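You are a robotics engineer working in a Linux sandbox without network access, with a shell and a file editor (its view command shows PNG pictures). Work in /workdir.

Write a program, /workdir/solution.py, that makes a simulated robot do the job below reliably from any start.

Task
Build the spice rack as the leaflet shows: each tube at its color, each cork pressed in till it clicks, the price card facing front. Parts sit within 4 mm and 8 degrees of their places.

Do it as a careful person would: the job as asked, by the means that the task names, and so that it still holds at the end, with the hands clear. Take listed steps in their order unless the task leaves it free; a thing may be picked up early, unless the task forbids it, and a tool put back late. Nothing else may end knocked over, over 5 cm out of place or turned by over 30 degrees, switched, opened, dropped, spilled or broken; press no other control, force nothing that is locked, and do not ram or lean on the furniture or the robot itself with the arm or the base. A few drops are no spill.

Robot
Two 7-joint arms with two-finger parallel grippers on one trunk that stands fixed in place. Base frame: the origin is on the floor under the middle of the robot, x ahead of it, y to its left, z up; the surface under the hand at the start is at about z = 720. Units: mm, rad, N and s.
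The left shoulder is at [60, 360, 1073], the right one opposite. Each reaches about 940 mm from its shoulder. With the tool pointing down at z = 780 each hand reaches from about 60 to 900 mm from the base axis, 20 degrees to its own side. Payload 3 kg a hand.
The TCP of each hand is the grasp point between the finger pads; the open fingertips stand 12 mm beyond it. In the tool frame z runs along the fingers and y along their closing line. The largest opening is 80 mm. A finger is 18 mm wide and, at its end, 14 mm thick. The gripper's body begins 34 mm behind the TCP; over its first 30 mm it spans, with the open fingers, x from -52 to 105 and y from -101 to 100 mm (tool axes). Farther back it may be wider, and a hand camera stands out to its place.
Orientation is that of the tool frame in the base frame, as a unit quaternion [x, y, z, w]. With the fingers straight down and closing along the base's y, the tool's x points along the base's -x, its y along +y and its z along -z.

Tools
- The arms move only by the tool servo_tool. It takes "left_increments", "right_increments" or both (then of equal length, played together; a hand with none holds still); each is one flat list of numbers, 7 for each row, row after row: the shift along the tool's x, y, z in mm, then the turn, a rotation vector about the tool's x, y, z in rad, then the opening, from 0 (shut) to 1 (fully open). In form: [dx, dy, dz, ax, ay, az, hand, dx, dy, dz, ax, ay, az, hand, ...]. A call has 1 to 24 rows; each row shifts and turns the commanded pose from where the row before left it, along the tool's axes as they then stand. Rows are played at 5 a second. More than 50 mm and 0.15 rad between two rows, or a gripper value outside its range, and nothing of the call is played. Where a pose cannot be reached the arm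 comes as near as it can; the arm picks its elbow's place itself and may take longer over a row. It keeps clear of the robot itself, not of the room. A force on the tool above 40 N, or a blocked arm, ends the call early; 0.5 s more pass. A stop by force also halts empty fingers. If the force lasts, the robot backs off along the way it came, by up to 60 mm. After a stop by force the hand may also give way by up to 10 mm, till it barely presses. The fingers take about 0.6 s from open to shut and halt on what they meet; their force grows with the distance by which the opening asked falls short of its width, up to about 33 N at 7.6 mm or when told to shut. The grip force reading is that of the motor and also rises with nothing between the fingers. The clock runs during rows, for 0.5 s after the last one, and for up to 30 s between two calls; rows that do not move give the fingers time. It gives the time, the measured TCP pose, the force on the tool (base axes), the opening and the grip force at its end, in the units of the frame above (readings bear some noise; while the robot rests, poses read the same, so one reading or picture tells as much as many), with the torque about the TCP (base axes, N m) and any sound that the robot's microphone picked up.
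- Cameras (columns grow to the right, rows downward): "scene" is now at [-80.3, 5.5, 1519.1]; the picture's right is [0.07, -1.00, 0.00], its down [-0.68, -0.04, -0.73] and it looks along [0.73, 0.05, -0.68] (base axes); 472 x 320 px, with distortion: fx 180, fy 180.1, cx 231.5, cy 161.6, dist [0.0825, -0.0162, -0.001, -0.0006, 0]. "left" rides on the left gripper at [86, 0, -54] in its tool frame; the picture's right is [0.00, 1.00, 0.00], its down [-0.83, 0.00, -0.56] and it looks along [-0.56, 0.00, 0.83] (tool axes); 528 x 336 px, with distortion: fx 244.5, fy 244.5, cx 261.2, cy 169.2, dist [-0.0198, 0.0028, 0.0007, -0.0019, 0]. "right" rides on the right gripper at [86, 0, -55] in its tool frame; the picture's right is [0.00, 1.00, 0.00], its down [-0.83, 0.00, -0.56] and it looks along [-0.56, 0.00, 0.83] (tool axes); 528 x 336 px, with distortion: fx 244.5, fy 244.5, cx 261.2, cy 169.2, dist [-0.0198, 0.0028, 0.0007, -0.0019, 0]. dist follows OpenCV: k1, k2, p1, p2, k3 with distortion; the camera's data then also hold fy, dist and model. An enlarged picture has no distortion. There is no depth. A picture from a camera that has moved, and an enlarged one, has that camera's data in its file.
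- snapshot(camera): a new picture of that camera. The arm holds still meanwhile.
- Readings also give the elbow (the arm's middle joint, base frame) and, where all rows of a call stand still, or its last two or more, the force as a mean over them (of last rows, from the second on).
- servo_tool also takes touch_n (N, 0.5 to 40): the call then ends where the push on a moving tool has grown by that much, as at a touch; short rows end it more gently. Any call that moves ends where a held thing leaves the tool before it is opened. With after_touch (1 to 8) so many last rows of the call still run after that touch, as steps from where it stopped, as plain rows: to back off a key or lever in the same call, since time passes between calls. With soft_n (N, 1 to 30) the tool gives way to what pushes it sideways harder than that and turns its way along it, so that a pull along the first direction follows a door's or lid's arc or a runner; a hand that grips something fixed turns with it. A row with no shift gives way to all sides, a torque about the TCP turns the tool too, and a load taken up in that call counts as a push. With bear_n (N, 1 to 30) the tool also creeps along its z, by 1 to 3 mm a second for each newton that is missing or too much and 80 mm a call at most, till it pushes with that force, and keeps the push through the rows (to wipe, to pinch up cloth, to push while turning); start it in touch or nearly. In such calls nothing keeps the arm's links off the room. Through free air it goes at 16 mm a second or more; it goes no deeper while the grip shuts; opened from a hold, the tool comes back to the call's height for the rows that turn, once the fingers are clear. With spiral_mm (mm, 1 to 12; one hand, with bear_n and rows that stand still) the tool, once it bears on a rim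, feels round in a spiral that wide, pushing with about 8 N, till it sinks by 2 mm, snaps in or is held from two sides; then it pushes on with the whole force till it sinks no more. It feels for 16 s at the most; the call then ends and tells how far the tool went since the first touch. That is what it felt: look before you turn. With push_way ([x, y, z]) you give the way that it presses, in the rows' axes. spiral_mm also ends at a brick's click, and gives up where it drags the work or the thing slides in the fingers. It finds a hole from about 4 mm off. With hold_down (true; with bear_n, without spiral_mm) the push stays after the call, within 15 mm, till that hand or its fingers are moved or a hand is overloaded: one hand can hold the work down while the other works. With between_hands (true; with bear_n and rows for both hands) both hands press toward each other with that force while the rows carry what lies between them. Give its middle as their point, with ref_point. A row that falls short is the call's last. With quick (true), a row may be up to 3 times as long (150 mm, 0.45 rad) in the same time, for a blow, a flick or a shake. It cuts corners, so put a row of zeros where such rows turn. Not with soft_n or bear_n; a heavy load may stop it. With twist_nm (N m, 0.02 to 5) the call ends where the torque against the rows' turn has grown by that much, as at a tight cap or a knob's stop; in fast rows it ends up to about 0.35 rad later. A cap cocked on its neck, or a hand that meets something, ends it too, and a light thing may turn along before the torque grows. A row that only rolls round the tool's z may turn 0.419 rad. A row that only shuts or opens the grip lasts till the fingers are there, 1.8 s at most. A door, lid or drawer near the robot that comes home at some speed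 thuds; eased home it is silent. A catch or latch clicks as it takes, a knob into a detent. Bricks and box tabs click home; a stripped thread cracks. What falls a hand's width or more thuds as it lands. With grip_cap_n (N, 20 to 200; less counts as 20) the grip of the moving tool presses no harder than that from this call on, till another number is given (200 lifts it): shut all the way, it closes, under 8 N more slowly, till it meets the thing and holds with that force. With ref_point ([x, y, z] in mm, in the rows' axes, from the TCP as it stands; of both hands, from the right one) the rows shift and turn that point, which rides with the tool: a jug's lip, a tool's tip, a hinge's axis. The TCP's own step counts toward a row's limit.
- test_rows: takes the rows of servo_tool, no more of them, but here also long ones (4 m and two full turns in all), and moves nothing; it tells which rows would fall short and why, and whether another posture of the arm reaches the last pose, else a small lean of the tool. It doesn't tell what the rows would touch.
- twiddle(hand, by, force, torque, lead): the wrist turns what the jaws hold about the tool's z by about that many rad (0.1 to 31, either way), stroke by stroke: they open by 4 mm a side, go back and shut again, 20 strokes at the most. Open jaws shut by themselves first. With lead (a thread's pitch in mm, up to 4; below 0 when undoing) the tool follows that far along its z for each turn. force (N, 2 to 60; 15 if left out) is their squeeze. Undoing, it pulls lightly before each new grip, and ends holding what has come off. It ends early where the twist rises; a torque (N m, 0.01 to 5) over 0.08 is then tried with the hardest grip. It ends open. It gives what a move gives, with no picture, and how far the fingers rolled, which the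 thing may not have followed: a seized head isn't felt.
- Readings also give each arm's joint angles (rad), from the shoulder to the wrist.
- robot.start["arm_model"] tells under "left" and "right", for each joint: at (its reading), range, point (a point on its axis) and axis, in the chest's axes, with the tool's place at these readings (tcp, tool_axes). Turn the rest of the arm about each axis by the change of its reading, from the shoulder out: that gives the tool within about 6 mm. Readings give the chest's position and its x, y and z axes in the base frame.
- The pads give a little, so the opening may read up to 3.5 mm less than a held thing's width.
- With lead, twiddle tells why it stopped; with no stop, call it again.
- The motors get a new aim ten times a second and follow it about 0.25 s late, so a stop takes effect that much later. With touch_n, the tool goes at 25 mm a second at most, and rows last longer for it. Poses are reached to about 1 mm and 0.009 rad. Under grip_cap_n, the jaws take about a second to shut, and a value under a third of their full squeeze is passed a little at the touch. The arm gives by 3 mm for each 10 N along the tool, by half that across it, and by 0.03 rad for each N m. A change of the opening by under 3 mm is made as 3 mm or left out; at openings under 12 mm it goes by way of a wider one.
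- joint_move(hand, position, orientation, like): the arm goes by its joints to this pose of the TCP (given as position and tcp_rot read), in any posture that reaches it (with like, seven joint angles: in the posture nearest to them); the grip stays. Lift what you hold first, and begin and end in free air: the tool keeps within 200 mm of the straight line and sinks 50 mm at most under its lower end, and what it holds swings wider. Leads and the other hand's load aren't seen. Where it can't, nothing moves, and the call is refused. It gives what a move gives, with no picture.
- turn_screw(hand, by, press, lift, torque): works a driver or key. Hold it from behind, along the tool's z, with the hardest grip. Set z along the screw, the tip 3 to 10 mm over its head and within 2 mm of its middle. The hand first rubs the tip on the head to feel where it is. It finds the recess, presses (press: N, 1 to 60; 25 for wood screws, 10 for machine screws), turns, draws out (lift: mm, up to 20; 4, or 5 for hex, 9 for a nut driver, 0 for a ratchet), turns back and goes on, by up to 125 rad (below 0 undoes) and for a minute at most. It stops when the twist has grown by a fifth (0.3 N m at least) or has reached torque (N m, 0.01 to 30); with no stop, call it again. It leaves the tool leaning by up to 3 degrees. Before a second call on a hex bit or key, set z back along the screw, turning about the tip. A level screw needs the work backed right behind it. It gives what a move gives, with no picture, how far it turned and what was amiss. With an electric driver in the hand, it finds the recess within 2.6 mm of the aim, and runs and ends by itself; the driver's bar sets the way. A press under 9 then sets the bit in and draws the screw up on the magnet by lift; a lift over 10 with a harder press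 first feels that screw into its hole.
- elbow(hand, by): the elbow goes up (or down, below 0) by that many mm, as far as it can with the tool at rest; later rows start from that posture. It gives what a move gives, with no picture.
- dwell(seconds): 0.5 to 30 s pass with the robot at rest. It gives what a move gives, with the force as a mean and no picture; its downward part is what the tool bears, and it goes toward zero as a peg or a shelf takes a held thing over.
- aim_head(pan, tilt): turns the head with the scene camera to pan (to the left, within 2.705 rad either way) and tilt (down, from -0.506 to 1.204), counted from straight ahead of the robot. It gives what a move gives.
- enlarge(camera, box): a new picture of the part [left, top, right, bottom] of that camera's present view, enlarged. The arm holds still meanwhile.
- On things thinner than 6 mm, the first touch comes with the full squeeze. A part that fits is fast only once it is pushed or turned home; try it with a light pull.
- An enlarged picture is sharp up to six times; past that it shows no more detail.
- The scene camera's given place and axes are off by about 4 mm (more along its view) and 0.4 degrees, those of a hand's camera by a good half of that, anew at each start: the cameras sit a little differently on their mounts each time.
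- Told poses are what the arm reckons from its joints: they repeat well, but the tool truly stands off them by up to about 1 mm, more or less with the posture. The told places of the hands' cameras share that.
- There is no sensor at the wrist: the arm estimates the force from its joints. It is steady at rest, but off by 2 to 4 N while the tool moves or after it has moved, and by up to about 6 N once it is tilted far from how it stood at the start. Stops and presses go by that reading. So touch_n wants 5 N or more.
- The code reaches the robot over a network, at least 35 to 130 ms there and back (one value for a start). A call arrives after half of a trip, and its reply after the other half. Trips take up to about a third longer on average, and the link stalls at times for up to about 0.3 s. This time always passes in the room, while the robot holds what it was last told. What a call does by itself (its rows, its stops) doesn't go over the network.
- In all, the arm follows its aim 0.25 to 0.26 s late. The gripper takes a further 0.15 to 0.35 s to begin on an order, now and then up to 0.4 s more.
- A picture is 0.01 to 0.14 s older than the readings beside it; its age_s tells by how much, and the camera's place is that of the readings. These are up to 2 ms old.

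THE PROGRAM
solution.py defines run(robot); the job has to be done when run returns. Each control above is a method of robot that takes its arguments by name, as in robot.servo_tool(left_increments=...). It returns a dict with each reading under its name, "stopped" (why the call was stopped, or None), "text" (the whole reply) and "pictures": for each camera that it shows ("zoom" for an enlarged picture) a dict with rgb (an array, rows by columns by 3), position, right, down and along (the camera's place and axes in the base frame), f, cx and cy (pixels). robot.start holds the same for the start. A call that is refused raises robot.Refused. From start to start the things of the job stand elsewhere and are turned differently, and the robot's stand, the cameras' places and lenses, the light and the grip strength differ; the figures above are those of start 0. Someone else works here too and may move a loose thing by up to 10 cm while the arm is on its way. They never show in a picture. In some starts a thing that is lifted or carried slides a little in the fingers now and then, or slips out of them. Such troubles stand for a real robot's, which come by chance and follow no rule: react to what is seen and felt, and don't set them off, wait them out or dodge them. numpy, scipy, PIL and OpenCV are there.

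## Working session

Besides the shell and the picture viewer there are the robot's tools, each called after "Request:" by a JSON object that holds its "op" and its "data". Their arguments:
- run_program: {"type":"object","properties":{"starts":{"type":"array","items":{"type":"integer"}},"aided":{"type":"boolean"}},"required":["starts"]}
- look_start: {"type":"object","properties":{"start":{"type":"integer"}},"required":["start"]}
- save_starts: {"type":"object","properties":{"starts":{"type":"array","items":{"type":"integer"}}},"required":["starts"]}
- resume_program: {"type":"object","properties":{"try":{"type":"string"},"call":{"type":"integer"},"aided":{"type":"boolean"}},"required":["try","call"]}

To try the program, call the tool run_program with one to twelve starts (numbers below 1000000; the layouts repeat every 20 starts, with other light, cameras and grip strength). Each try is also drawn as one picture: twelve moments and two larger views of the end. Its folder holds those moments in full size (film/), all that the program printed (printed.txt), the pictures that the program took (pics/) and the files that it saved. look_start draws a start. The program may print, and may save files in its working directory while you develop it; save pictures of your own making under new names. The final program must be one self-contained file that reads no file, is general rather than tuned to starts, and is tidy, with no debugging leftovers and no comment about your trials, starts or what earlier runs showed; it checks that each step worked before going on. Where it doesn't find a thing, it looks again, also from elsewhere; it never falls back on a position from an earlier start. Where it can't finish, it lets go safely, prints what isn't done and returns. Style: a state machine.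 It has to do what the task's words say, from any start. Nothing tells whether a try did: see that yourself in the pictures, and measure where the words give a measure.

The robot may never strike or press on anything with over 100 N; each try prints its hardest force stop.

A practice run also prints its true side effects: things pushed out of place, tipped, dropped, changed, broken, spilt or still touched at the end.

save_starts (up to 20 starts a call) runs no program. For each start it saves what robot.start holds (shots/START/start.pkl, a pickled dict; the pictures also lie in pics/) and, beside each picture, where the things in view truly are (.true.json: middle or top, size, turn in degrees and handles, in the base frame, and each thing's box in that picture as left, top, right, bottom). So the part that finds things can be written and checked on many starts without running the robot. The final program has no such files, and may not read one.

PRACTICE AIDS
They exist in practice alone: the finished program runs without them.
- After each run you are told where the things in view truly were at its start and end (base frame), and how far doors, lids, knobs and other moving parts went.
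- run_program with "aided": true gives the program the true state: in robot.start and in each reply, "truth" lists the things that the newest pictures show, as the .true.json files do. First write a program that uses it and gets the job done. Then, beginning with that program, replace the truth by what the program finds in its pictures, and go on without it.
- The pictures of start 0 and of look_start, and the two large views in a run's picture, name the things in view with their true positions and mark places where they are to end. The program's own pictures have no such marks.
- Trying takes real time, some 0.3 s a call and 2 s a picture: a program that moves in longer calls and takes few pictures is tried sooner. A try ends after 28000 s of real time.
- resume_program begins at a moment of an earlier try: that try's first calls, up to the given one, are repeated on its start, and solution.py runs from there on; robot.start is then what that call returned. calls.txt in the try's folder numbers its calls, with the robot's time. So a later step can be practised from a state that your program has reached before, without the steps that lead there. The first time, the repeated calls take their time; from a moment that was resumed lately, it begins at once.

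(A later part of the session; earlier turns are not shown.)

```bash
cd /workdir; cat src/a_geo.py
```

```text
"""Builds the spice rack in the leaflet's order: ends, rail, tubes, corks, price card.

Every part is found and measured by fitting its outline to the hand cameras' pictures.
While one hand carries a part, the other looks at it from the side, so that a part which
has slid in the fingers is still set in straight.  Lengths are in mm, angles in degrees.
"""
import itertools
from contextlib import suppress
from copy import copy
from dataclasses import dataclass
from enum import Enum, auto
from functools import cached_property

import cv2
import numpy as np
from numpy.linalg import inv, norm
from scipy.ndimage import map_coordinates
from scipy.optimize import least_squares, linear_sum_assignment
from scipy.spatial.transform import Rotation

X, Y, Z = np.eye(3)
UPRIGHT = 20.0    # the most that a part leans which still counts as standing


# ---------------------------------------------------------------- poses (4 x 4 matrices)

def frame(position=(0, 0, 0), axes=np.eye(3)):
    pose = np.eye(4)
    pose[:3, :3], pose[:3, 3] = axes, position
    return pose


def turn(axis, degrees=1.0):
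    return frame(axes=Rotation.from_rotvec(np.multiply(axis, degrees), degrees=True).as_matrix())


def moved(pose, step, basis):
    """The pose after a step (shift, then rotation vector) along and about the basis' axes."""
    return basis @ frame(step[:3]) @ turn(step[3:]) @ inv(basis) @ pose


def raised(pose, height):
    return frame(height * Z) @ pose


def place(pose, points):
    return np.asarray(points, float) @ pose[:3, :3].T + pose[:3, 3]


def spot(pose):
    return pose[:3, 3]


def unit(vectors):
    return vectors / np.maximum(norm(vectors, axis=-1, keepdims=True), 1e-9)


def bearing(vector):
    return np.degrees(np.arctan2(vector[1], vector[0]))


def angle_between(a, b):
    return np.degrees(np.arccos(np.clip(a @ b, -1, 1)))


def lean_of(pose):
    return angle_between(pose[:3, 2], Z)


def lies(pose):
    return UPRIGHT < lean_of(pose) < 180 - UPRIGHT


def rotation_vector(pose):
    return Rotation.from_matrix(pose[:3, :3]).as_rotvec(degrees=True)


def wrapped(degrees, period=360):
    return (degrees + period / 2) % period - period / 2


def attitude(heading, pitch):
    """Fingers down, camera toward the heading; a positive pitch lifts the camera's side."""
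    return turn(Z, heading) @ turn(Y, -pitch) @ turn(X, 180)


# ---------------------------------------------------------------- shapes
# An outline is an array of rows: point, direction of the edge, and the way out of the
# shape's colour (zero where the edge is no part of the coloured silhouette).

def line(start, end, outward=(0, 0, 0)):
    start, end = np.asarray(start, float), np.asarray(end, float)
    length = norm(end - start)
    count = int(np.clip(length / 3, 1, 24))
    points = start + np.outer((np.arange(count) + 1) / (count + 1), end - start)
    return np.hstack([points, np.tile([*(end - start) / length, *outward], (count, 1))])


def ring(centre, diameter, count=24):
    angles = np.arange(count) * 2 * np.pi / count
    radial = np.stack([np.cos(angles), np.sin(angles), 0 * angles], axis=1)
    return np.hstack([centre + radial * diameter / 2, np.cross(Z, radial), 0 * radial])


def oblong(centre, depth, width):
    corners = [np.add(centre, (a * depth / 2, b * width / 2, 0))
               for a, b in ((-1, -1), (1, -1), (1, 1), (-1, 1))]
    return np.vstack([line(corners[i - 1], corners[i]) for i in range(4)])


class Box:
    clear = False

    def __init__(self, centre, size):
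        self.centre, self.half = np.array(centre, float), np.array(size, float) / 2

    def contains(self, points, margin=0.0):
        return (abs(points - self.centre) < self.half + margin).all(axis=-1)

    def outline(self, eye):
        rows = []
        for along, first, second in ((X, Y, Z), (Y, Z, X), (Z, X, Y)):
            for a, b in itertools.product((first, -first), (second, -second)):
                middle = self.centre + (a + b) * self.half
                facing = [(eye - middle) @ side > 0 for side in (a, b)]
                if any(facing):
                    outward = 0 * a if all(facing) else b if facing[0] else a
                    rows.append(line(middle - along * self.half, middle + along * self.half, outward))
        return np.vstack(rows) if rows else np.empty((0, 9))


class Cylinder:
    def __init__(self, bottom, top, diameter, clear=False):
        self.centre = Z * (bottom + top) / 2
        self.half = np.array([diameter, diameter, top - bottom]) / 2
        self.clear = clear

    def contains(self, points, margin=0.0):
        offset = points - self.centre
        return ((norm(offset[..., :2], axis=-1) < self.half[0] + margin)
                & (abs(offset[..., 2]) < self.half[2] + margin))

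    def outline(self, eye):
        radius, rows = self.half[0], []
        for cap in (Z, -Z):
            middle = self.centre + cap * self.half
            rim = ring(middle, 2 * radius)
            radial = (rim[:, :3] - middle) / radius
            wall_seen = ((eye - rim[:, :3]) * radial).sum(axis=1) > 0
            cap_seen = (eye - middle) @ cap > 0
            rim[:, 6:] = (radial if cap_seen else cap) * (wall_seen != cap_seen)[:, None]
            rows.append(rim[wall_seen | cap_seen])
        distance = norm(eye[:2])
        if distance > radius:
            for side in (-1, 1):
                radial = turn(Z, bearing(eye) + side * np.degrees(np.arccos(radius / distance)))[:3, 0]
                middle = self.centre + radius * radial
                rows.append(line(middle - Z * self.half, middle + Z * self.half, radial))
        rows = np.vstack(rows)
        rows[:, 6:] *= not self.clear
        return rows


class Shape:
    """Solids, the edges of holes in their top, and core points that show the shape's colour."""

    def __init__(self, solids, marks=(), core=()):
        self.solids, self.marks, self.core = solids, list(marks), np.reshape(core, (-1, 3))
        self.low = np.min([s.centre - s.half for s in solids], axis=0)
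        self.high = np.max([s.centre + s.half for s in solids], axis=0)
        self.radius = norm(np.maximum(-self.low, self.high))

    @cached_property
    def edge_points(self):
        return np.vstack([solid.outline(np.full(3, far))[:, :3] for solid in self.solids for far in (-1e3, 1e3)])

    def lowest(self, pose):
        return place(pose, self.edge_points)[:, 2].min()

    def foot(self, pose):
        """The point under the first solid's middle, on what the shape rests on."""
        return place(pose, self.solids[0].centre) * (1, 1, 0) + self.lowest(pose) * Z

    def resting(self, heading, lean):
        """A pose with its foot at the origin."""
        pose = turn(Z, heading) @ turn(Y, -lean)
        return frame(-self.foot(pose)) @ pose

    def upended(self, pose):
        """The pose end for end, on the same foot."""
        other = pose @ turn(X, 180)
        return frame(self.foot(pose) - self.foot(other)) @ other

    def meets(self, other, pose, margin):
        """Whether the other shape, at this pose in the own frame, comes within the margin."""
        return norm(spot(pose)) < self.radius + other.radius + margin and (
            self.contains(place(pose, other.edge_points), margin).any()
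            or other.contains(place(inv(pose), self.edge_points), margin).any())

    def contains(self, points, margin=0.0):
        return np.any([solid.contains(points, margin) for solid in self.solids], axis=0)

    def hides(self, points, eye):
        rays = unit(eye - points)
        nearest = -(points * rays).sum(axis=1)
        close = (norm(points + nearest[:, None] * rays, axis=1) < self.radius) & (nearest > -self.radius)
        hidden = np.zeros(len(points), bool)
        if close.any():
            steps = np.maximum(nearest[close, None] + np.linspace(-1, 1, 60) * self.radius, 1.0)
            samples = points[close, None] + steps[..., None] * rays[close, None]
            hidden[close] = np.any([solid.contains(samples, -0.3) for solid in self.solids if not solid.clear], axis=(0, 2))
        return hidden

    def outline(self, eye):
        rows = np.vstack([solid.outline(eye) for solid in self.solids]
                         + [mark for mark in self.marks if eye[2] > mark[0, 2]])
        rows = rows[~self.hides(rows[:, :3], eye)]
        beyond = rows[:, :3] + rows[:, 6:]
        rows[self.contains(beyond, 0.1) | self.hides(beyond, eye), 6:] = 0
        return rows


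def covered(points, things):
    """Which of the points lie in, over or under one of the things, given as shapes with their poses."""
    return np.any([shape.contains(place(inv(pose), points * (1, 1, 0) + spot(pose) * Z), 7) for shape, pose in things], axis=0)


PALM = [Box((0, 0, -47), (38, 204, 26)), Box((0, 0, -90), (62, 204, 60)), Box((-39, 0, -67), (26, 40, 42))]
HAND_BODY = Shape(PALM + [Box((88, 0, -58), (34, 44, 42))])


def fingers(gap):
    return [Box((0, side * (gap / 2 + out), z), (19, thick, length))
            for side in (-1, 1) for out, thick, z, length in ((7, 15, 1.5, 22), (20, 14, -22, 26))]


def hand_shape(gap):
    return Shape(fingers(gap) + PALM)


class Fingertips(Shape):
    """The open fingers as their own camera sees them: the edges of the black pads and white backs."""
    EDGES = ((40, 9.6, 53, 9.6), (40, -5.1, 50, -5.1), (49.1, 9, 49.1, -5), (54.2, 9, 54.2, -5))

    def outline(self, eye):
        return np.vstack([line((9, side * y0, z0), (9, side * y1, z1)) for y0, z0, y1, z1 in self.EDGES for side in (-1, 1)])


FINGERTIPS = Fingertips(fingers(80))
HOLES = 34.0 * (3.5 - np.arange(8))
END_SLOTS = (-152.0, 152.0)
ROW, CARD_SLOT = 12.0, -30.0

BASE = Shape([Box((0, 0, 0), (86, 332, 18))],
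             [ring((ROW, y, 9), 23.5, 12) for y in HOLES]
             + [oblong((ROW, y, 9), 31.5, 13.3) for y in END_SLOTS] + [oblong((CARD_SLOT, 0, 9), 4.2, 62)],
             [(x, y, 9) for x in (-36, -12, 36) for y in (-158, -100, -50, 50, 100, 158)])
RAIL = Shape([Box((0, 0, 0), (52, 332, 8))],
             [ring((0, y, 4), 23.8, 12) for y in HOLES] + [oblong((0, y, 4), 32, 13.5) for y in END_SLOTS],
             [(x, y, 4) for x in (-20, 20) for y in (-160, -100, -35, 35, 100, 160)])
END = Shape([Box((0, 0, 0), (52, 12, 50)), Box((0, 0, 30.5), (30, 12, 11)), Box((0, 0, -30.5), (30, 12, 11))],
            core=[(x, 0, z) for x in (-21, 0, 21) for z in (0, 21)])
TUBE = Shape([Cylinder(-50, 35, 22), Cylinder(35, 50, 22, clear=True)], [ring(35 * Z, 17.4), ring(50 * Z, 17.4)],
             [(x, y, 31) for x in (-3, 3) for y in (-3, 3)] + [(0, 0, z) for z in range(-16, 25, 8)])
CORK = Shape([Cylinder(-2, 11, 24.2), Cylinder(-12, -2, 16.6)], [ring(12 * Z, 22)],
             [(x, y, 8) for x in (-6, 6) for y in (-6, 6)])
HOLDER = Shape([Cylinder(-30, 0, 90)])
CARD = Shape([Box((0, 0, 0), (3, 60, 50))], core=[(0, y, z) for y in (-26, 0, 26) for z in (-5, 24.5)])

# Colours: log(red / green), log(blue / green) and log brightness, all less the green board's.
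WOOD, WALNUT, WHITE = (0.58, -0.17, 0.45), (0.66, -0.05, 0.0), (0.34, 0.14, 0.5)
SPICES = {"yellow": (0.68, -0.92, 0.0), "red": (1.3, -0.03, -0.35), "green": (0.04, -0.7, -0.15),
          "cream": (0.42, 0.0, 0.55), "brown": (0.69, -0.03, -0.45), "pink": (0.6, 0.15, 0.55),
          "black": (0.35, 0.18, -0.6), "purple": (0.92, 0.65, -0.3)}
```

```bash
cd /workdir; cat src/b_vis.py
```

```text
# ---------------------------------------------------------------- seeing

SEEN, PLAINLY_SEEN = 0.3, 0.45    # the least scores of an outline that is really there


@dataclass
class Camera:
    """What has been learnt of one hand's camera: its pose on the hand and the board's colour in it."""
    mount: np.ndarray
    board: np.ndarray = None


class View:
    """One undistorted picture, with the pose of the hand that took it and the things that may hide a part."""
    DIRECTIONS = 8

    def __init__(self, picture, camera, hand, blockers=()):
        self.camera, self.hand, self.blockers = camera, hand, list(blockers)
        self.focal, self.centre = picture["f"], np.array([picture["cx"], picture["cy"]], float)
        rgb = np.asarray(picture["rgb"], np.float32)[..., :3]
        self.size = np.array(rgb.shape[1::-1])
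        self.tone = 100 * np.log(cv2.GaussianBlur(rgb, (0, 0), 0.8) + 20)
        red, green, blue = cv2.split(np.log(cv2.GaussianBlur(rgb, (0, 0), 1.0) + 6))
        self.colours = np.dstack([red - green, blue - green, (red + green + blue) / 3])
        self.cache = {}

    @property
    def pose(self):
        return self.hand @ self.camera.mount

    def project(self, points):
        local = place(inv(self.pose), points)
        return self.centre + self.focal * local[..., :2] / np.maximum(local[..., 2:], 1.0)

    def pixel_size(self, point):
        return max(place(inv(self.pose), point)[2], 30.0) / self.focal

    def on_plane(self, pixels, height):
        rays = np.column_stack([(pixels - self.centre) / self.focal, np.ones(len(pixels))]) @ self.pose[:3, :3].T
        return spot(self.pose) + rays * (height - spot(self.pose)[2]) / np.minimum(rays[:, 2:], -0.05)

    def sees(self, points, others=()):
        pixels = self.project(points)
        seen = ((pixels > 3) & (pixels < self.size - 4)).all(axis=1)
        for shape, pose in [*self.blockers, *others]:
            back = inv(pose)
            seen[seen] = ~shape.hides(place(back, points[seen]), place(back, spot(self.pose)))
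        return seen

    def sample(self, image, pixels, *layer):
        column, row = np.moveaxis(np.clip(np.rint(pixels), 0, self.size - 1).astype(np.intp), -1, 0)
        return image[(row, column, *layer)]

    def board_pixels(self):
        red, blue = self.colours[..., 0], self.colours[..., 1]
        return (red < -0.17) & (blue > -0.38) & (blue < 0.05) & (self.colours[..., 2] > 3.5)

    def colour_at(self, points):
        return np.median(self.sample(self.colours, self.project(points)), axis=0) - self.camera.board

    def likeness(self, colour):
        """Per pixel, 0 to 1: how like the colour it is, pale or vivid; with no colour, how unlike the board."""
        if colour not in self.cache:
            hue = np.array(colour or (0, 0))[:2]
            tint = (hue - WHITE[:2]) * bool(colour)
            offset = self.colours[..., :2] - self.camera.board[:2] - hue
            vivid = np.clip(offset @ tint / (tint @ tint + 1e-6), -0.25, 0.25)
            distance = norm(offset - vivid[..., None] * tint, axis=2)
            like = 1 / (1 + (distance / max(0.15, 0.25 * norm(tint))) ** 4)
            self.cache[colour] = (like if colour else 1 - like).astype(np.float32)
        return self.cache[colour]

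    def edge_maps(self, tolerance):
        """Per pixel and direction, 0 to 255: the strength of an edge within so many pixels."""
        tolerance = int(np.clip(round(tolerance), 0, 10))
        if tolerance not in self.cache:
            blur = 0.5 + 0.2 * tolerance
            tone = cv2.GaussianBlur(self.tone, (0, 0), blur)
            dx, dy = (cv2.Sobel(tone, cv2.CV_32F, *order) * (1 + blur) / 12 for order in ((1, 0), (0, 1)))
            angles = np.arange(self.DIRECTIONS) * np.pi / self.DIRECTIONS
            slopes = np.dstack([norm(dx * np.cos(a) + dy * np.sin(a), axis=2) for a in angles])
            excess = np.maximum(slopes - 2 * np.roll(slopes, self.DIRECTIONS // 2, axis=2) - 1, 0)
            strength = np.rint(255 * excess / (excess + 5)).astype(np.uint8)
            disc = cv2.getStructuringElement(cv2.MORPH_ELLIPSE, (2 * tolerance + 1,) * 2)
            self.cache[tolerance] = cv2.GaussianBlur(cv2.dilate(strength, disc), (0, 0), blur)
        return self.cache[tolerance]

    def outline(self, shape, pose, floor=-np.inf, others=()):
        rows = shape.outline(place(inv(pose), spot(self.pose)))
        points = place(pose, rows[:, :3])
        return rows[self.sees(points, others) & (points[:, 2] > floor)]

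    def trace(self, outline, pose):
        """The outline in the picture: its pixels, their normals, and which way is out (1, -1 or 0)."""
        pixels = self.project(place(pose, outline[:, :3]))
        along = unit(self.project(place(pose, outline[:, :3] + 0.1 * outline[:, 3:6])) - pixels)
        normals = along[:, ::-1] * (1, -1)
        outward = self.project(place(pose, outline[:, :3] + outline[:, 6:])) - pixels
        return pixels, normals, np.sign(np.round((outward * normals).sum(axis=1), 6))

    def agreement(self, outline, colour, pose, shifts, tolerance):
        """For each shift of the pose, the outline's summed support by edges and colour."""
        _, normals, outward = self.trace(outline, pose)
        pixels = self.project(place(pose, outline[:, :3]) + shifts[:, None])
        scale = self.pixel_size(spot(pose))
        layer = np.rint(np.arctan2(normals[:, 1], normals[:, 0]) * self.DIRECTIONS / np.pi).astype(int)
        edges = self.sample(self.edge_maps(tolerance / scale), pixels, layer % self.DIRECTIONS)
        rim = outward != 0
        across = (normals * outward[:, None])[rim] * max((tolerance + 0.8) / scale, 2)
        like = self.likeness(colour)
        contrast = self.sample(like, pixels[:, rim] - across) - self.sample(like, pixels[:, rim] + across)
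        return edges.sum(axis=1) / 255 + 0.5 * contrast.sum(axis=1)

    def edges(self, outline, pose, reach):
        """Outline points with an edge within reach, and for each the plane from the lens through it."""
        pixels, normals, _ = self.trace(outline, pose)
        span = max(reach / self.pixel_size(spot(pose)), 1.5)
        offsets = np.arange(-np.ceil(span) - 1.5, np.ceil(span) + 1.6, 0.5)
        probes = pixels[:, None] + offsets[:, None] * normals[:, None]
        along = normals[:, None, ::-1] * (1, -1)
        profile = np.stack([np.mean([map_coordinates(self.tone[..., channel], (probes + k * along).T[::-1],
                                                     order=1, mode="nearest").T for k in (-1.5, 0, 1.5)], axis=0)
                            for channel in range(3)], axis=-1)
        slope, offsets = norm(profile[:, 2:] - profile[:, :-2], axis=2), offsets[1:-1]
        before, here, after = slope[:, :-2], slope[:, 1:-1], slope[:, 2:]
        peaks = here * (here >= before) * (here > after) / (1 + (offsets[1:-1] / span) ** 2)
        best = np.arange(len(pixels)), peaks.argmax(axis=1)
        bend = np.minimum(before[best] - 2 * here[best] + after[best], -1e-6)
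        offset = offsets[1:-1][best[1]] + 0.25 * np.clip((before[best] - after[best]) / bend, -2, 2)
        found = peaks[best] > 2.5
        pixels = pixels + offset[:, None] * normals
        planes = np.column_stack([normals, -((pixels - self.centre) * normals).sum(axis=1) / self.focal])
        return outline[found, :3], unit(planes[found])

    def misfit(self, pose, points, planes, scale=0.3):
        """The distances of the points from their planes, those beyond the scale counted lightly."""
        scale = max(scale, 0.5 * self.pixel_size(spot(pose)))
        distance = (place(inv(self.pose) @ pose, points) * planes).sum(axis=1) / scale
        return 0.4 * np.sign(distance) * np.sqrt(np.log1p(distance ** 2))


@dataclass
class Fit:
    pose: np.ndarray
    score: float


class Matcher:
    """Fits a shape of one colour to some views; the floor and the other shapes may hide some of it."""

    def __init__(self, shape, colour, views, floor=-np.inf, others=()):
        self.shape, self.colour, self.views = shape, colour, views
        self.floor, self.others = floor, others

    def outlines(self, pose):
        pairs = [(view, view.outline(self.shape, pose, self.floor, self.others)) for view in self.views]
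        return [(view, outline) for view, outline in pairs if len(outline) > 8]

    def scores(self, outlines, pose, shifts, tolerance):
        total = sum(view.agreement(outline, self.colour, pose, shifts, tolerance) for view, outline in outlines)
        return total / (20 + sum(len(outline) for _, outline in outlines)) * np.ones(len(shifts))

    def score(self, pose):
        return self.scores(self.outlines(pose), pose, np.zeros((1, 3)), 0.4)[0]

    def share(self, pose):
        """How much of what the views show of the shape's core has its colour."""
        core = place(pose, self.shape.core)
        likeness = np.concatenate([view.sample(view.likeness(self.colour), view.project(core[view.sees(core, self.others)]))
                                   for view in self.views])
        return likeness.mean() if len(likeness) else 0.0

    def confirms(self, fit):
        return fit.score > SEEN and self.share(fit.pose) > 0.2

    def guesses(self, pose, basis, spans, count, grid=2.0):
        """The best few fits on a grid that spans so far along and about the basis' axes."""
        lever = self.shape.radius + norm(spot(pose) - spot(basis))
        steps = [grid] * 3 + [np.degrees(1.3 * grid / lever)] * 3
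        ranges = [step * np.arange(-(span // step), span // step + 1) for span, step in zip(spans, steps)]
        shifts = np.array(list(itertools.product(*ranges[:3]))) @ basis[:3, :3].T
        outlines = [(view, rows[::1 + len(rows) // 160]) for view, rows in self.outlines(pose)]
        poses = [moved(pose, (0, 0, 0, *spin), basis) for spin in itertools.product(*ranges[3:])]
        scores = np.array([self.scores(outlines, turned, shifts, grid / 2) for turned in poses])
        corners = np.array([self.shape.low, self.shape.high])
        best = []
        for index in np.argsort(-scores, axis=None)[:300]:
            guess = frame(shifts[index % len(shifts)]) @ poses[index // len(shifts)]
            if all(abs(place(guess, corners) - place(other.pose, corners)).max() > 1.6 * grid for other in best):
                best.append(Fit(guess, scores.flat[index]))
            if len(best) == count:
                break
        return best

    def refine(self, start, basis, slack):
        """Draws the outline onto the edges; slack is how far it may well move along and about each axis."""
        pose, step, slack = start, np.zeros(6), np.array(slack, float)
        for reach in (2.0, 1.2, 0.8):
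            seen = [(view, view.edges(outline, pose, reach)) for view, outline in self.outlines(pose)]

            def errors(values):
                trial = moved(start, values * slack, basis)
                return np.concatenate([view.misfit(trial, *edges) for view, edges in seen] + [values])

            step = least_squares(errors, step, method="lm", xtol=1e-3, ftol=1e-3).x
            pose = moved(start, step * slack, basis)
        return Fit(pose, self.score(pose))

    def fit(self, pose, spans, slack, basis=None, count=3, grid=2.0):
        basis = frame(spot(pose)) if basis is None else basis
        fits = [self.refine(guess.pose, basis, slack) for guess in self.guesses(pose, basis, spans, count, grid)]
        return max(fits, key=lambda fit: fit.score)

    def seeds(self, points, rests, count):
        """The likeliest poses among the shape's rests set at these points, by colour and top edges."""
        middle = np.mean(place(rests[0], self.shape.core), axis=0)
        looks = [(view, view.sees(points + middle, self.others)) for view in self.views]
        witnesses = sum(seen.astype(float) for _, seen in looks) + 0.05
        found = []
        for rest in rests:
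            core, share = place(rest, self.shape.core), np.zeros(len(points))
            for view, seen in looks:
                share[seen] += view.sample(view.likeness(self.colour), view.project(points[seen, None] + core)).mean(axis=1)
            likely, merit = share > 0.6 * witnesses, np.zeros(len(points))
            top = self.shape.outline(place(inv(rest), 2000 * Z))
            for view, seen in looks:
                if (likely & seen).any():
                    origin = points[likely & seen].mean(axis=0)
                    merit[likely & seen] += view.agreement(top, self.colour, frame(origin) @ rest,
                                                           points[likely & seen] - origin, 2.5) / len(top)
            found += [(merit[i] / (witnesses[i] + 0.2), frame(points[i]) @ rest) for i in np.flatnonzero(likely)]
        seeds = []
        for _, seed in sorted(found, key=lambda pair: -pair[0]):
            if len(seeds) < count and all(norm(spot(seed) - spot(other)) > 11 for other in seeds):
                seeds.append(seed)
        return seeds


def centre_camera(camera, views):
    """Shifts the camera on its hand to where its views show the open fingers in their true place."""
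    shifts = []
    for view in map(copy, views):
        view.blockers = []
        fit = Matcher(FINGERTIPS, None, [view]).fit(view.hand, (7, 7, 7, 0, 0, 0), (5, 5, 5, 0, 0, 0), grid=1)
        shifts.append(spot(inv(fit.pose) @ view.hand))
    camera.mount = frame(np.median(shifts, axis=0)) @ camera.mount


def calibrate(cameras, views, base):
    """Turns the cameras about their fingertips till their views agree on the base; gives its pose."""
    fits = [(view, Matcher(BASE, WOOD, [view]).fit(base, (10, 10, 0, 0, 0, 1), (5, 5, 3, 0.5, 0.5, 1), count=1))
            for view in views]
    sightings = [(view, view.edges(view.outline(BASE, fit.pose), fit.pose, 0.8)) for view, fit in fits if fit.score > SEEN]
    mounts = [camera.mount for camera in cameras]

    def apply(values):
        for camera, mount, error in zip(cameras, mounts, values[6:].reshape(-1, 3)):
            camera.mount = turn(0.25 * error) @ mount
        return moved(base, values[:6] * (10, 10, 10, 0.05, 0.05, 2), frame(spot(base)))

    def errors(values):
        pose = apply(values)
        return np.concatenate([view.misfit(pose, *edges, 0.8) for view, edges in sightings] + [values])

    return apply(least_squares(errors, np.zeros(6 + 3 * len(cameras)), method="lm").x)


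def name_colours(colours, names):
    """Gives each of the colours a different one of the spices' names."""
    colours, known = np.reshape(colours, (-1, 3)), np.array([SPICES[name] for name in names])
    differences = colours[:, None] - known
    if len(colours) > 4:
        differences[..., 2] -= np.median(colours[:, 2]) - np.median(known[:, 2])
    _, order = linear_sum_assignment(norm(differences * (1, 1, 0.5), axis=2))
    return [names[index] for index in order]
```

```bash
cd /workdir; cat src/c_arm.py
```

```text
# ---------------------------------------------------------------- moving

class Trouble(Exception):
    """A move was refused, stopped or fell short."""


class Link:
    """The robot's controls and their newest readings."""

    def __init__(self, robot):
        self.robot, self.readings = robot, robot.start

    def move(self, control, **arguments):
        try:
            self.readings = getattr(self.robot, control)(**arguments)
        except self.robot.Refused as refusal:
            raise Trouble(str(refusal)) from refusal
        return self.readings

    def picture(self, side, box):
        reply = self.robot.enlarge(camera=side, box=box)
        self.readings = {**self.readings, **reply}
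        return reply["pictures"]["zoom"]


class Arm:
    ROWS, ROW_TURN, FULL_GAP = 24, 8.0, 80.0
    PAUSE = [[0] * 6] * 2
    ROLLED_OVER = 2.0    # rad of the forearm's joint, past which the wrist may meet its limits
    UPPER_ARM, FOREARM, WRIST, WRIST_OFFSET = 326.0, 393.0, 207.0, 88.0
    MOST_BEND, MOST_TWIST = 19.0, 150.0

    def __init__(self, link, side):
        self.link, self.side = link, side
        self.sign = 1 if side == "left" else -1
        start = link.readings
        self.shoulder = np.add(start["chest position"], start["arm_model"][side]["point"][0])
        picture = start["pictures"][side]
        axes = Rotation.from_matrix(np.transpose([picture[key] for key in ("right", "down", "along")]))
        self.camera = Camera(inv(self.pose) @ frame(picture["position"], axes.as_matrix()))
        self.lens = View(picture, self.camera, self.pose)
        self.aim, self.opening, self.first_joints = self.pose, self.FULL_GAP, self.joints
        self.trim = np.eye(4)    # the error of the told pose, as far as it is known while the arm rests
        self.clicked = False

    @property
    def pose(self):
        readings = self.link.readings
        return frame(readings[self.side + "_position"], Rotation.from_quat(readings[self.side + "_tcp_rot"]).as_matrix())

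    @property
    def gap(self):
        return self.link.readings[self.side + "_finger_gap"]

    @property
    def joints(self):
        return self.link.readings[self.side + "_joint angles"]

    def bearing_to(self, point):
        return bearing(point - self.shoulder)

    def wrist_at(self, pose):
        """The way from the shoulder to the wrist: along the fingers and across them."""
        pointing = pose[:3, 2]
        wrist = spot(pose) - self.WRIST * pointing - self.shoulder
        return wrist @ pointing, norm(np.cross(wrist, pointing)) - self.WRIST_OFFSET

    def spare_reach(self, pose):
        """How much farther the arm could stretch at this pose."""
        return self.UPPER_ARM + self.FOREARM - norm(self.wrist_at(pose))

    def middle_twist(self, pose):
        return self.bearing_to(spot(pose)) - 55 * self.sign

    def wrist_allows(self, pose):
        """Whether the wrist twists far enough for this pose, and bends far enough outward."""
        wrist = self.wrist_at(pose)
        cosine = (norm(wrist) ** 2 + self.FOREARM ** 2 - self.UPPER_ARM ** 2) / (2 * norm(wrist) * self.FOREARM)
        bend = np.degrees(np.arccos(np.clip(cosine, -1, 1))) - bearing(wrist)
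        return bend < self.MOST_BEND and abs(self.coordinates(pose)[6] - self.middle_twist(pose)) < self.MOST_TWIST

    def coordinates(self, pose):
        """Position, lean from the vertical and twist about it, the twist wound within the wrist's range."""
        lean = unit(np.cross(-Z, pose[:3, 2])) * angle_between(-Z, pose[:3, 2])
        twist = bearing(-(turn(-lean) @ pose)[:3, 0])
        middle = self.middle_twist(pose)
        return np.array([*spot(pose), *lean, middle + wrapped(twist - middle)])

    def rows_to(self, target, step):
        start, end = self.coordinates(self.aim), self.coordinates(target)
        change = end - start
        count = int(max(norm(change[:3]) / step, (norm(change[3:6]) + abs(change[6])) / self.ROW_TURN)) + 1
        poses = [frame(c[:3]) @ turn(c[3:6]) @ attitude(c[6] + 180, 0) for c in np.linspace(start, end, count + 1)]
        steps = [inv(before) @ after for before, after in zip(poses, poses[1:])]
        return [[*spot(s), *np.radians(rotation_vector(s))] for s in steps]

    def play(self, rows, **options):
        """Plays rows of increments; tells whether something stopped them."""
        self.trim = np.eye(4)
        for first in range(0, len(rows), self.ROWS):
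            flat = [float(v) for row in rows[first:first + self.ROWS] for v in (*row, self.opening / self.FULL_GAP)]
            reply = self.link.move("servo_tool", **{self.side + "_increments": flat}, **options)
            sounds = [text for text in reply["text"].splitlines() if text.startswith("heard")]
            self.clicked |= any("snap" in sound or "click" in sound for sound in sounds)
            if reply["stopped"]:
                return True
        return False

    def reckon(self, target):
        """Updates the estimate of the commanded pose; tells whether the tool is at the target."""
        error = inv(target) @ self.pose
        arrived = norm(spot(error)) < 3 and norm(rotation_vector(error)) < 2
        self.aim = target @ frame(0.4 * spot(error)) @ turn(0.4 * rotation_vector(error)) if arrived else self.pose
        return arrived

    def go(self, target, step=45.0, exact=True, **options):
        for _ in range(2):
            stopped = self.play(self.rows_to(target, step) + self.PAUSE, **options)
            arrived = self.reckon(target)
            if stopped:
                raise Trouble(self.link.readings["stopped"])
            if arrived or (not exact and norm(spot(self.pose) - spot(target)) < 20):
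                return
        raise Trouble(f"the {self.side} hand does not reach {np.round(spot(target))}")

    def settle(self, target, point):
        """Goes to the target and trims till the point, which rides with the tool, is there as well."""
        self.go(target, 5.0, touch_n=12)
        for _ in range(3):
            miss = point - place(self.pose @ inv(target), point)
            if norm(miss[:2]) < 0.35:
                break
            self.aim = frame(miss) @ self.aim
            self.play([[*miss @ self.pose[:3, :3], 0, 0, 0]])

    def feel(self, shift, force, step=3.0):
        """Moves by the shift till the push has grown by the force; tells whether it did."""
        target = frame(shift) @ self.aim
        touched = self.play(self.rows_to(target, step), touch_n=force)
        self.aim = frame(spot(self.pose), target[:3, :3]) if touched else target
        return touched

    def spiral(self, width, force):
        """Feels round for a hole under the held part and pushes the part down into it."""
        self.play(self.PAUSE, spiral_mm=width, bear_n=force, push_way=(-Z @ self.pose[:3, :3]).tolist())
        self.aim = frame(spot(self.pose), self.aim[:3, :3])

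    def grip(self, opening, **options):
        self.opening = opening
        self.play(self.PAUSE, **options)

    def unwind(self, height):
        """Takes the arm aside, high above the work, and back to its first posture."""
        self.play(self.rows_to(raised(self.aim, max(height - spot(self.aim)[2], 0)), 30) + self.PAUSE)
        aside = frame((520, 330 * self.sign, height)) @ attitude(180, 0)
        self.link.move("joint_move", hand=self.side, position=spot(aside).tolist(), like=self.first_joints,
                       orientation=Rotation.from_matrix(aside[:3, :3]).as_quat().tolist())
        self.reckon(aside)

    def travel(self, target, height):
        """Up to the height, across, and down to the target."""
        if abs(self.joints[4]) > self.ROLLED_OVER:
            self.unwind(height + 110)
        here = self.aim
        if norm(spot(target)[:2] - spot(here)[:2]) > 20 or norm(rotation_vector(inv(here) @ target)) > 20:
            if spot(here)[2] < height - 5:
                self.go(raised(here, height - spot(here)[2]), exact=False)
            if spot(target)[2] < height - 5:
                self.go(raised(target, height - spot(target)[2]), exact=False)
        self.go(target)

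    def box_around(self, point, span):
        """The part of the camera's picture that shows so many mm around the point."""
        self.lens.hand = self.pose
        size = self.lens.size
        half = size / 2 * np.clip(span / self.lens.pixel_size(point) / size[1], 1 / 6, 1)
        middle = np.clip(self.lens.project(point), half, size - half)
        return [int(round(value)) for value in (*middle - half, *middle + half)]
```

```bash
cd /workdir; sed -n 1,380p src/d_job.py
```

```text
# ---------------------------------------------------------------- the kit

@dataclass(frozen=True)
class Kind:
    name: str
    shape: Shape
    count: int
    width: float      # between the pads
    room: float       # beside each pad as the fingers come and go
    sunk: float       # how deep it stands in its holder
    symmetry: float   # the least turn about the vertical that leaves it looking the same; 0 if round
    grips: tuple      # heading against the part, pitch, and the grasp point ahead of and above its middle
    leans: tuple = ()      # in which a round part comes to rest after a fall
    rescues: tuple = ()    # the grips for a part that has fallen over, its x axis up

    @cached_property
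    def fingertips(self):
        return Shape(fingers(self.width + 2 * self.room)[::2])


def lying_grips(above):
    """Grips that only move a lying part: they leave no room to stand it up."""
    return tuple((90 - 90 * side, -side * pitch, 5.5 * side, above) for side in (1, -1) for pitch in (70, 90, 112))


ENDS = Kind("end", END, 2, 12, 10, 12, 180, ((0, 12, 2, 24), (0, 40, -10, 16)))
RAILS = Kind("rail", RAIL, 1, 52, 10, 0, 180, ((-90, 25, 0, 4), (90, 25, 0, 4)))
TUBES = Kind("tube", TUBE, 8, 22, 5, 26, 0, ((0, 30, -3, 42),),
             (0, 90), ((0, -45, 5.5, 42), *lying_grips(0)))
CORKS = Kind("cork", CORK, 8, 24, 5, 10, 0, ((0, 30, -1.5, 15.5), (0, 36, -2, 15.5), (0, 22, 0, 15.5)),
             (0, 62, 90, 180), ((0, -45, 5.5, 14), *lying_grips(7), (0, -135, 1.5, -5), (0, -165, 0, -3)))
CARDS = Kind("card", CARD, 1, 60, 8, 16, 360, ((0, 45, -3, 15),))
COLOURS = {"end": WALNUT, "rail": WOOD, "cork": WOOD, "card": WHITE, **SPICES}


@dataclass(eq=False)
class Place:
    """Where a part goes, in the rack or in a holder; depth is its way from the mouth to the seat."""
    name: str
    kind: Kind
    pose: np.ndarray
    depth: float
    in_rack: bool = True
    attempts: int = 0
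    rechecked: bool = False

    def holds(self, pose, within=15):
        return pose is not None and norm(spot(pose) - spot(self.pose)) < within

    def seats(self, pose):
        return self.holds(pose, 4) and lean_of(pose) < 6


@dataclass(eq=False)
class Part:
    name: str
    kind: Kind
    pose: np.ndarray = None    # None while it is in a hand or lost
    sunk: float = 0.0
    at: Place = None           # its place in the rack, once it is seated there

    @property
    def fallen(self):
        return self.pose is not None and lean_of(self.pose) > UPRIGHT


@dataclass
class Transfer:
    part: Part
    goal: Place
    arm: Arm
    hold: np.ndarray    # the part in the tool's frame
    pick: np.ndarray    # the part's pose as it is taken
    seat: np.ndarray    # and as it is to end
    grasped: np.ndarray = None    # the tool's pose as it took the part
    misses: int = 0

    @property
    def corking(self):
        return self.part.kind is CORKS and self.goal.in_rack

    @property
    def held_pose(self):
        return self.arm.pose @ self.hold

    @property
    def load(self):
        return self.part.kind.shape, self.held_pose


class State(Enum):
    SURVEY = auto()
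    CHOOSE = auto()
    SEARCH = auto()
    LOCATE = auto()
    GRASP = auto()
    CARRY = auto()
    ALIGN = auto()
    INSERT = auto()
    PRESS = auto()
    RELEASE = auto()
    TAMP = auto()
    VERIFY = auto()
    PUT_BACK = auto()
    RECOVER = auto()
    INSPECT = auto()
    FINISH = auto()


TABLE_HEIGHT = 720.0
LOOKOUTS = ((540, 220, 1020), (480, 380, 1060), (620, 160, 1060))
VANTAGES = ((0, 300), (0, 320), (-25, 300), (15, 360))
TOUCH = 7.0
LOOK_HEIGHT = 55.0
MOST_MISSES, MOST_ATTEMPTS, MOST_TROUBLES = 3, 8, 12
BETWEEN_TUBES = (55, 45)    # headings at which the fingers pass the next tubes in the row
MARGINS = (6, 5, 4, 3, 2, 1)
SEATED = 5.5
TRAVEL_HEIGHT = 200.0
SUPPORTS = (0, 13, 26)      # heights over the board, each within a few mm, at which a fallen part may rest
# How a round part is put down where the rail has been: how far ahead and aside, its heading and its lean.
BENCH_POSES = ((40, -50, 0, 0), (0, 0, 0, 90), (0, 0, -30, 90), (0, 0, 30, 90), (0, 50, 0, 90), (0, 50, 180, 115))


# ---------------------------------------------------------------- the job

class Builder:
    def __init__(self, robot):
        self.link = Link(robot)
        self.arms = [Arm(self.link, "left"), Arm(self.link, "right")]
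        self.base = self.ground = self.job = None
        self.parts, self.places, self.holders = [], [], []
        self.troubles = self.searches = 0
        self.in_doubt = False

    def run(self):
        state = State.SURVEY
        while state:
            try:
                state = getattr(self, state.name.lower())()
            except Trouble as trouble:
                print(f"{state.name.lower()}: {trouble}")
                self.troubles += 1
                state = None if state is State.FINISH else State.RECOVER if self.troubles < MOST_TROUBLES else State.FINISH
        self.report()

    # ---- looking

    @property
    def board(self):
        return spot(self.base)[2] + BASE.low[2]

    def other(self, arm):
        return self.arms[arm is self.arms[0]]

    def look(self, arm, point=None, span=np.inf):
        point = place(arm.pose, 100 * Z) if point is None else point
        picture = self.link.picture(arm.side, arm.box_around(point, span))
        return View(picture, arm.camera, arm.trim @ arm.pose, [(hand_shape(each.gap), each.pose) for each in self.arms])

    def scene(self, without=None):
        """The shapes and poses of the base and of the parts whose places are known."""
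        return [(BASE, self.base)] + [(part.kind.shape, part.pose) for part in self.parts
                                      if part is not without and part.pose is not None]

    def holder_tops(self):
        return [(HOLDER, frame(place(each.pose, (each.kind.shape.low[2] + each.depth) * Z))) for each in self.holders]

    def supports(self, foot):
        """Whether something is under this point for a part to rest on: the base, the board or a holder."""
        if BASE.contains(place(inv(self.base), foot) * (1, 1, 0)):
            return abs(place(inv(self.base), foot)[2] - BASE.high[2]) < 5
        tops = [spot(pose)[2] for shape, pose in self.holder_tops() if covered(foot, [(shape, pose)])]
        return self.board - 3.5 < foot[2] < max(tops, default=self.board) + 5

    def matcher(self, part, views, floor=-np.inf):
        return Matcher(part.kind.shape, COLOURS[part.name], views, floor, self.scene(part)[1:])

    def travel(self, arm, target):
        arm.travel(target, self.board + TRAVEL_HEIGHT)

    def stand_by(self, arm):
        """Takes the arm to its side, from where its camera overlooks the rack."""
        station = self.base @ frame((-235, 370 * arm.sign, 210)) @ attitude(180 - 55 * arm.sign, -45)
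        if norm(spot(arm.pose) - spot(station)) > 5:
            self.travel(arm, station)

    def look_down(self, arm, point, heading, height):
        pose = frame((point[0], point[1], self.board + height)) @ attitude(heading, 30) @ frame(-spot(arm.camera.mount))
        self.travel(arm, pose)
        return self.look(arm, np.array([point[0], point[1], self.board]), 0.95 * height)

    def scan(self, arm):
        """Views from above of the arm's half of the board."""
        low, high = self.ground.min(axis=0), self.ground.max(axis=0)
        middle, half = (low + high) / 2, (high - low) / 2
        swing, height = VANTAGES[self.searches % len(VANTAGES)]
        views = [self.look_down(arm, middle + half * (ahead, aside * arm.sign, 0), (heading + swing) * arm.sign, height)
                 for ahead, aside, heading in ((-0.3, 0.68, 0), (0.35, 0.68, 0), (0.3, 0.15, -45), (-0.3, 0.15, -20))]
        self.stand_by(arm)
        return views

    def find_board(self, views):
        """Learns the board's colour in each camera; gives a grid of the points on it."""
        corners = []
        for view in views:
            mask = cv2.morphologyEx(view.board_pixels().astype(np.uint8), cv2.MORPH_OPEN, np.ones((5, 5)))
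            count, labels, stats, _ = cv2.connectedComponentsWithStats(mask)
            if count < 2 or stats[1:, cv2.CC_STAT_AREA].max() < 0.03 * mask.size:
                return None
            board = labels == 1 + stats[1:, cv2.CC_STAT_AREA].argmax()
            view.camera.board = np.median(view.colours[board], axis=0)
            corners.append(view.on_plane(cv2.convexHull(np.argwhere(board)[:, ::-1])[:, 0], TABLE_HEIGHT + 10))
        low, high = np.vstack(corners).min(axis=0), np.vstack(corners).max(axis=0)
        return np.array([(x, y, 0) for x in np.arange(low[0], high[0], 4) for y in np.arange(low[1], high[1], 4)])

    def find_base(self, views, heights, rise):
        """The base's pose, its middle within the rise of one of the heights; None if it isn't seen."""
        matcher = Matcher(BASE, WOOD, views)
        points = np.vstack([self.ground[::3] + height * Z for height in heights])
        seeds = matcher.seeds(points, [turn(Z, heading) for heading in range(-40, 41, 4)], 5)
        fits = [matcher.fit(seed, (12, 20, rise, 0, 0, 2), (5, 5, rise / 2, 0, 0, 2), count=1, grid=4) for seed in seeds]
        best = max(fits, key=lambda fit: fit.score, default=None)
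        return best.pose if best and best.score > SEEN else None

    def find_standing(self, kind, views):
        """The poses of parts of this kind that stand in their holders, leaving out the known ones."""
        known = self.scene()
        height = self.board - kind.shape.low[2] + (12 if kind is RAILS else 1)
        points = self.ground[~covered(self.ground, known)] + height * Z
        matcher = Matcher(kind.shape, COLOURS.get(kind.name), views, height + kind.shape.low[2] + kind.sunk, known)
        spin = np.degrees(8 / kind.shape.high[:2].max())
        rests = [turn(Z, heading) for heading in np.arange(-90, 90, spin)] if kind.symmetry else [np.eye(4)]
        spans = (8, 8, 0, 0, 0, spin if kind.symmetry else 0)
        guesses = [matcher.guesses(seed, frame(spot(seed)), spans, 1)[0].pose
                   for seed in matcher.seeds(points, rests, 5 + 4 * kind.count)]
        slack = (3, 3, 3, 0, 0, 3 if kind.symmetry else 0)
        fits = [matcher.refine(guess, frame(spot(guess)), slack) for guess in guesses]
        poses = []
        for fit in sorted(fits, key=lambda fit: -fit.score):
            if fit.score > SEEN and not any(kind.shape.meets(shape, inv(fit.pose) @ pose, 4) for shape, pose in known):
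                poses.append(fit.pose)
                known = known + [(kind.shape, fit.pose)]
        return poses

    def find_fallen(self, part, views):
        """The likeliest poses of a round part that lies, leans or stands outside its holder."""
        shape, known = part.kind.shape, self.scene()
        matcher = Matcher(shape, COLOURS[part.name], views, others=known)

        def rests(lean):
            return [shape.resting(heading, lean) for heading in range(0, 360, 18 if lean % 180 else 360)]

        ground = self.ground[~covered(self.ground, known[1:])]
        points = np.vstack([ground + (self.board + support) * Z for support in SUPPORTS])
        feet = [shape.foot(seed) for lean in (90, 0) for seed in matcher.seeds(points, rests(lean), 6)]
        feet = [foot for index, foot in enumerate(feet) if all(norm(foot - other) > 12 for other in feet[:index])]
        starts = [frame(foot) @ rest for lean in part.kind.leans for rest in rests(lean) for foot in feet]
        guesses = [matcher.guesses(start, frame(spot(start)), (9, 9, 6, 0, 0, 0), 1, grid=3)[0] for start in starts]
        fits = []
        for guess in sorted(guesses, key=lambda guess: -guess.score)[:8]:
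            tilt = 6 * lies(guess.pose)
            fits.append(matcher.fit(guess.pose, (4, 2, 4, 2 * tilt, 3 * tilt, 0), (4, 3, 3, tilt, tilt, 0), guess.pose, count=1))
        return [fit.pose for fit in fits if matcher.confirms(fit) and self.supports(shape.foot(fit.pose))
                and not covered(spot(fit.pose), known[1:])]

    def find_lost(self, part, views):
        """Looks for the part where it was being taken to, and all over the board."""
        goals = [goal for goal in self.open_places() if goal.name == part.name and goal.attempts]
        poses = [self.sight(part, goal, views) for goal in goals]
        poses += self.find_fallen(part, views) if part.kind.rescues else []
        part.pose = max((pose for pose in poses if pose is not None), key=self.matcher(part, views).score, default=None)
        part.sunk = 0
        for goal in goals:
            if goal.holds(part.pose):
                part.sunk, part.at = goal.depth, goal if part.kind is not CORKS and goal.seats(part.pose) else None

    def take_stock(self, views):
        """Looks in the views for the parts whose places aren't known."""
        for kind in (RAILS, ENDS, CARDS, CORKS, TUBES):
            missing = [part for part in self.parts if part.kind is kind and part.pose is None]
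            poses = self.find_standing(kind, views) if missing else []
            holders = [holder for holder in self.holders if holder.kind is kind]
            if kind.rescues and len(holders) >= kind.count:
                poses = [pose for pose in poses if any(holder.holds(pose, 7) for holder in holders)]
            poses = poses[:len(missing)]
            if not poses:
                continue
            if kind is TUBES:
                names = name_colours([self.spice_colour(pose, views) for pose in poses], [p.name for p in missing])
                missing = [next(part for part in missing if part.name == name) for name in names]
            height = np.median([spot(pose)[2] for pose in poses])
            for part, pose in zip(missing, poses):
                part.pose, part.sunk = raised(pose, height - spot(pose)[2]), kind.sunk
                if kind is CARDS and not self.shows_print(part.pose):
                    part.pose = part.pose @ turn(Z, 180)
                if not any(holder.holds(part.pose) for holder in self.holders):
                    self.holders.append(Place(kind.name, kind, part.pose, kind.sunk, in_rack=False))

    def sight(self, part, goal, views):
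        """The part's pose if the views show it in the place, seated or not; else None."""
        kind = part.kind
        lean, spin = 2 * (kind is not CORKS), 2 * bool(kind.symmetry)
        floor = spot(goal.pose)[2] + kind.shape.low[2] + min(goal.depth, 12) * (kind is not RAILS)
        matcher = self.matcher(part, views, floor)
        fit = matcher.fit(raised(goal.pose, 5), (2, 2, 8, 0, 0, 0), (2, 2, 2, lean, lean, spin))
        return fit.pose if matcher.confirms(fit) else None

    def measure_hold(self, job, views):
        """Finds how the part lies in the fingers: it may have slid between the pads, or swung as well."""
        hand, matcher = job.arm.pose, self.matcher(job.part, views)
        slid = matcher.fit(job.held_pose, (16, 0, 20, 0, 0, 0), (5, 0.5, 5, 0.15, 0, 0.15), hand)
        swung = matcher.fit(job.held_pose, (16, 0, 20, 0, 22, 0), (5, 0.5, 5, 0.15, 5, 0.15), hand)
        fit = swung if swung.score > slid.score + 1.8 / job.part.kind.shape.radius else slid
        if fit.score > SEEN:
            job.hold = inv(hand) @ fit.pose

    def sees_rack(self, arm, held=()):
        """Whether the arm sees the base in its place; trims the arm's view so that they agree."""
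        view = self.look(arm, spot(self.base), 210)
        matcher = Matcher(BASE, WOOD, [view], others=[*self.scene()[1:], *held])
        fit = matcher.fit(self.base, (0, 0, 0, 0.8, 0.8, 0), (0, 0, 0, 0.4, 0.4, 0.1), view.pose, count=2)
        if fit.score > PLAINLY_SEEN:
            arm.trim = self.base @ inv(fit.pose) @ arm.trim
        return fit.score > PLAINLY_SEEN

    def find_rack(self, views):
        """Finds the rack again, which stands loose, and takes its places and parts along."""
        found = self.find_base(views, [spot(self.base)[2]], 0)
        if found is not None:
            for each in self.places + [part for part in self.parts if part.at]:
                each.pose = found @ inv(self.base) @ each.pose
            self.base = found

    def find_mouth(self, job, views):
        """Whether the views show the cork's tube, which leans a little; puts the seat over its mouth."""
        tube = min((part for part in self.parts if part.kind is TUBES and part.at),
                   key=lambda part: norm(spot(part.pose) - spot(job.seat)))
        matcher = Matcher(TUBE, COLOURS[tube.name], views, spot(tube.at.pose)[2] + 26, [*self.scene(tube)[1:], job.load])
        fit = matcher.fit(tube.at.pose, (4, 4, 1, 0, 0, 0), (3, 3, 0.7, 0, 0, 0), count=6, grid=1)
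        if fit.score > SEEN:
            job.goal.pose[:2, 3] = job.seat[:2, 3] = spot(fit.pose)[:2]
        return fit.score > SEEN

    def shows_print(self, pose):
        """Whether the card's side toward the robot is the printed one, which is partly dark."""
        arm = min(self.arms, key=lambda arm: norm(spot(arm.pose) - spot(pose)))
        view = self.look(arm, spot(pose), 100)
        face = place(pose, [(-1.5, y, z) for y in range(-24, 25, 3) for z in range(-4, 19, 2)])
        ink, paper = np.percentile(view.sample(view.colours, view.project(face))[:, 2], (20, 85))
        return ink < paper - 0.3

    def read_labels(self, views):
        """The colours of the swatches on the base's front, hole by hole."""
        colours = []
        for y in HOLES:
            points = place(self.base, [(BASE.low[0], y + along, z) for along in range(-10, 11, 2) for z in (3.2, 4, 4.8)])
            colours.append(np.mean([view.colour_at(points) for view in views if view.sees(points).all()], axis=0))
        return name_colours(colours, list(SPICES))

    def spice_colour(self, pose, views):
        points = place(pose, TUBE.core[:4])
        nearest = min(views, key=lambda view: (not view.sees(points).all(), norm((spot(view.pose) - spot(pose))[:2])))
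        return nearest.colour_at(points)

    def list_places(self, labels):
        """The rack's places in the order of the leaflet's steps."""
        def seat(x, y, z):
            return self.base @ frame((x, y, BASE.high[2] + z))

        holes = dict(zip(labels, HOLES))
        return ([Place("end", ENDS, seat(ROW, y, 25), 11) for y in END_SLOTS]
                + [Place("rail", RAILS, seat(ROW, 0, 54), 11)]
                + [Place(name, TUBES, seat(ROW, holes[name], 38), 70) for name in SPICES]
                + [Place("cork", CORKS, seat(ROW, y, 90), 10) for y in HOLES]
                + [Place("card", CARDS, seat(CARD_SLOT, 0, 13), 12)])

    # ---- planning

    def open_places(self):
```

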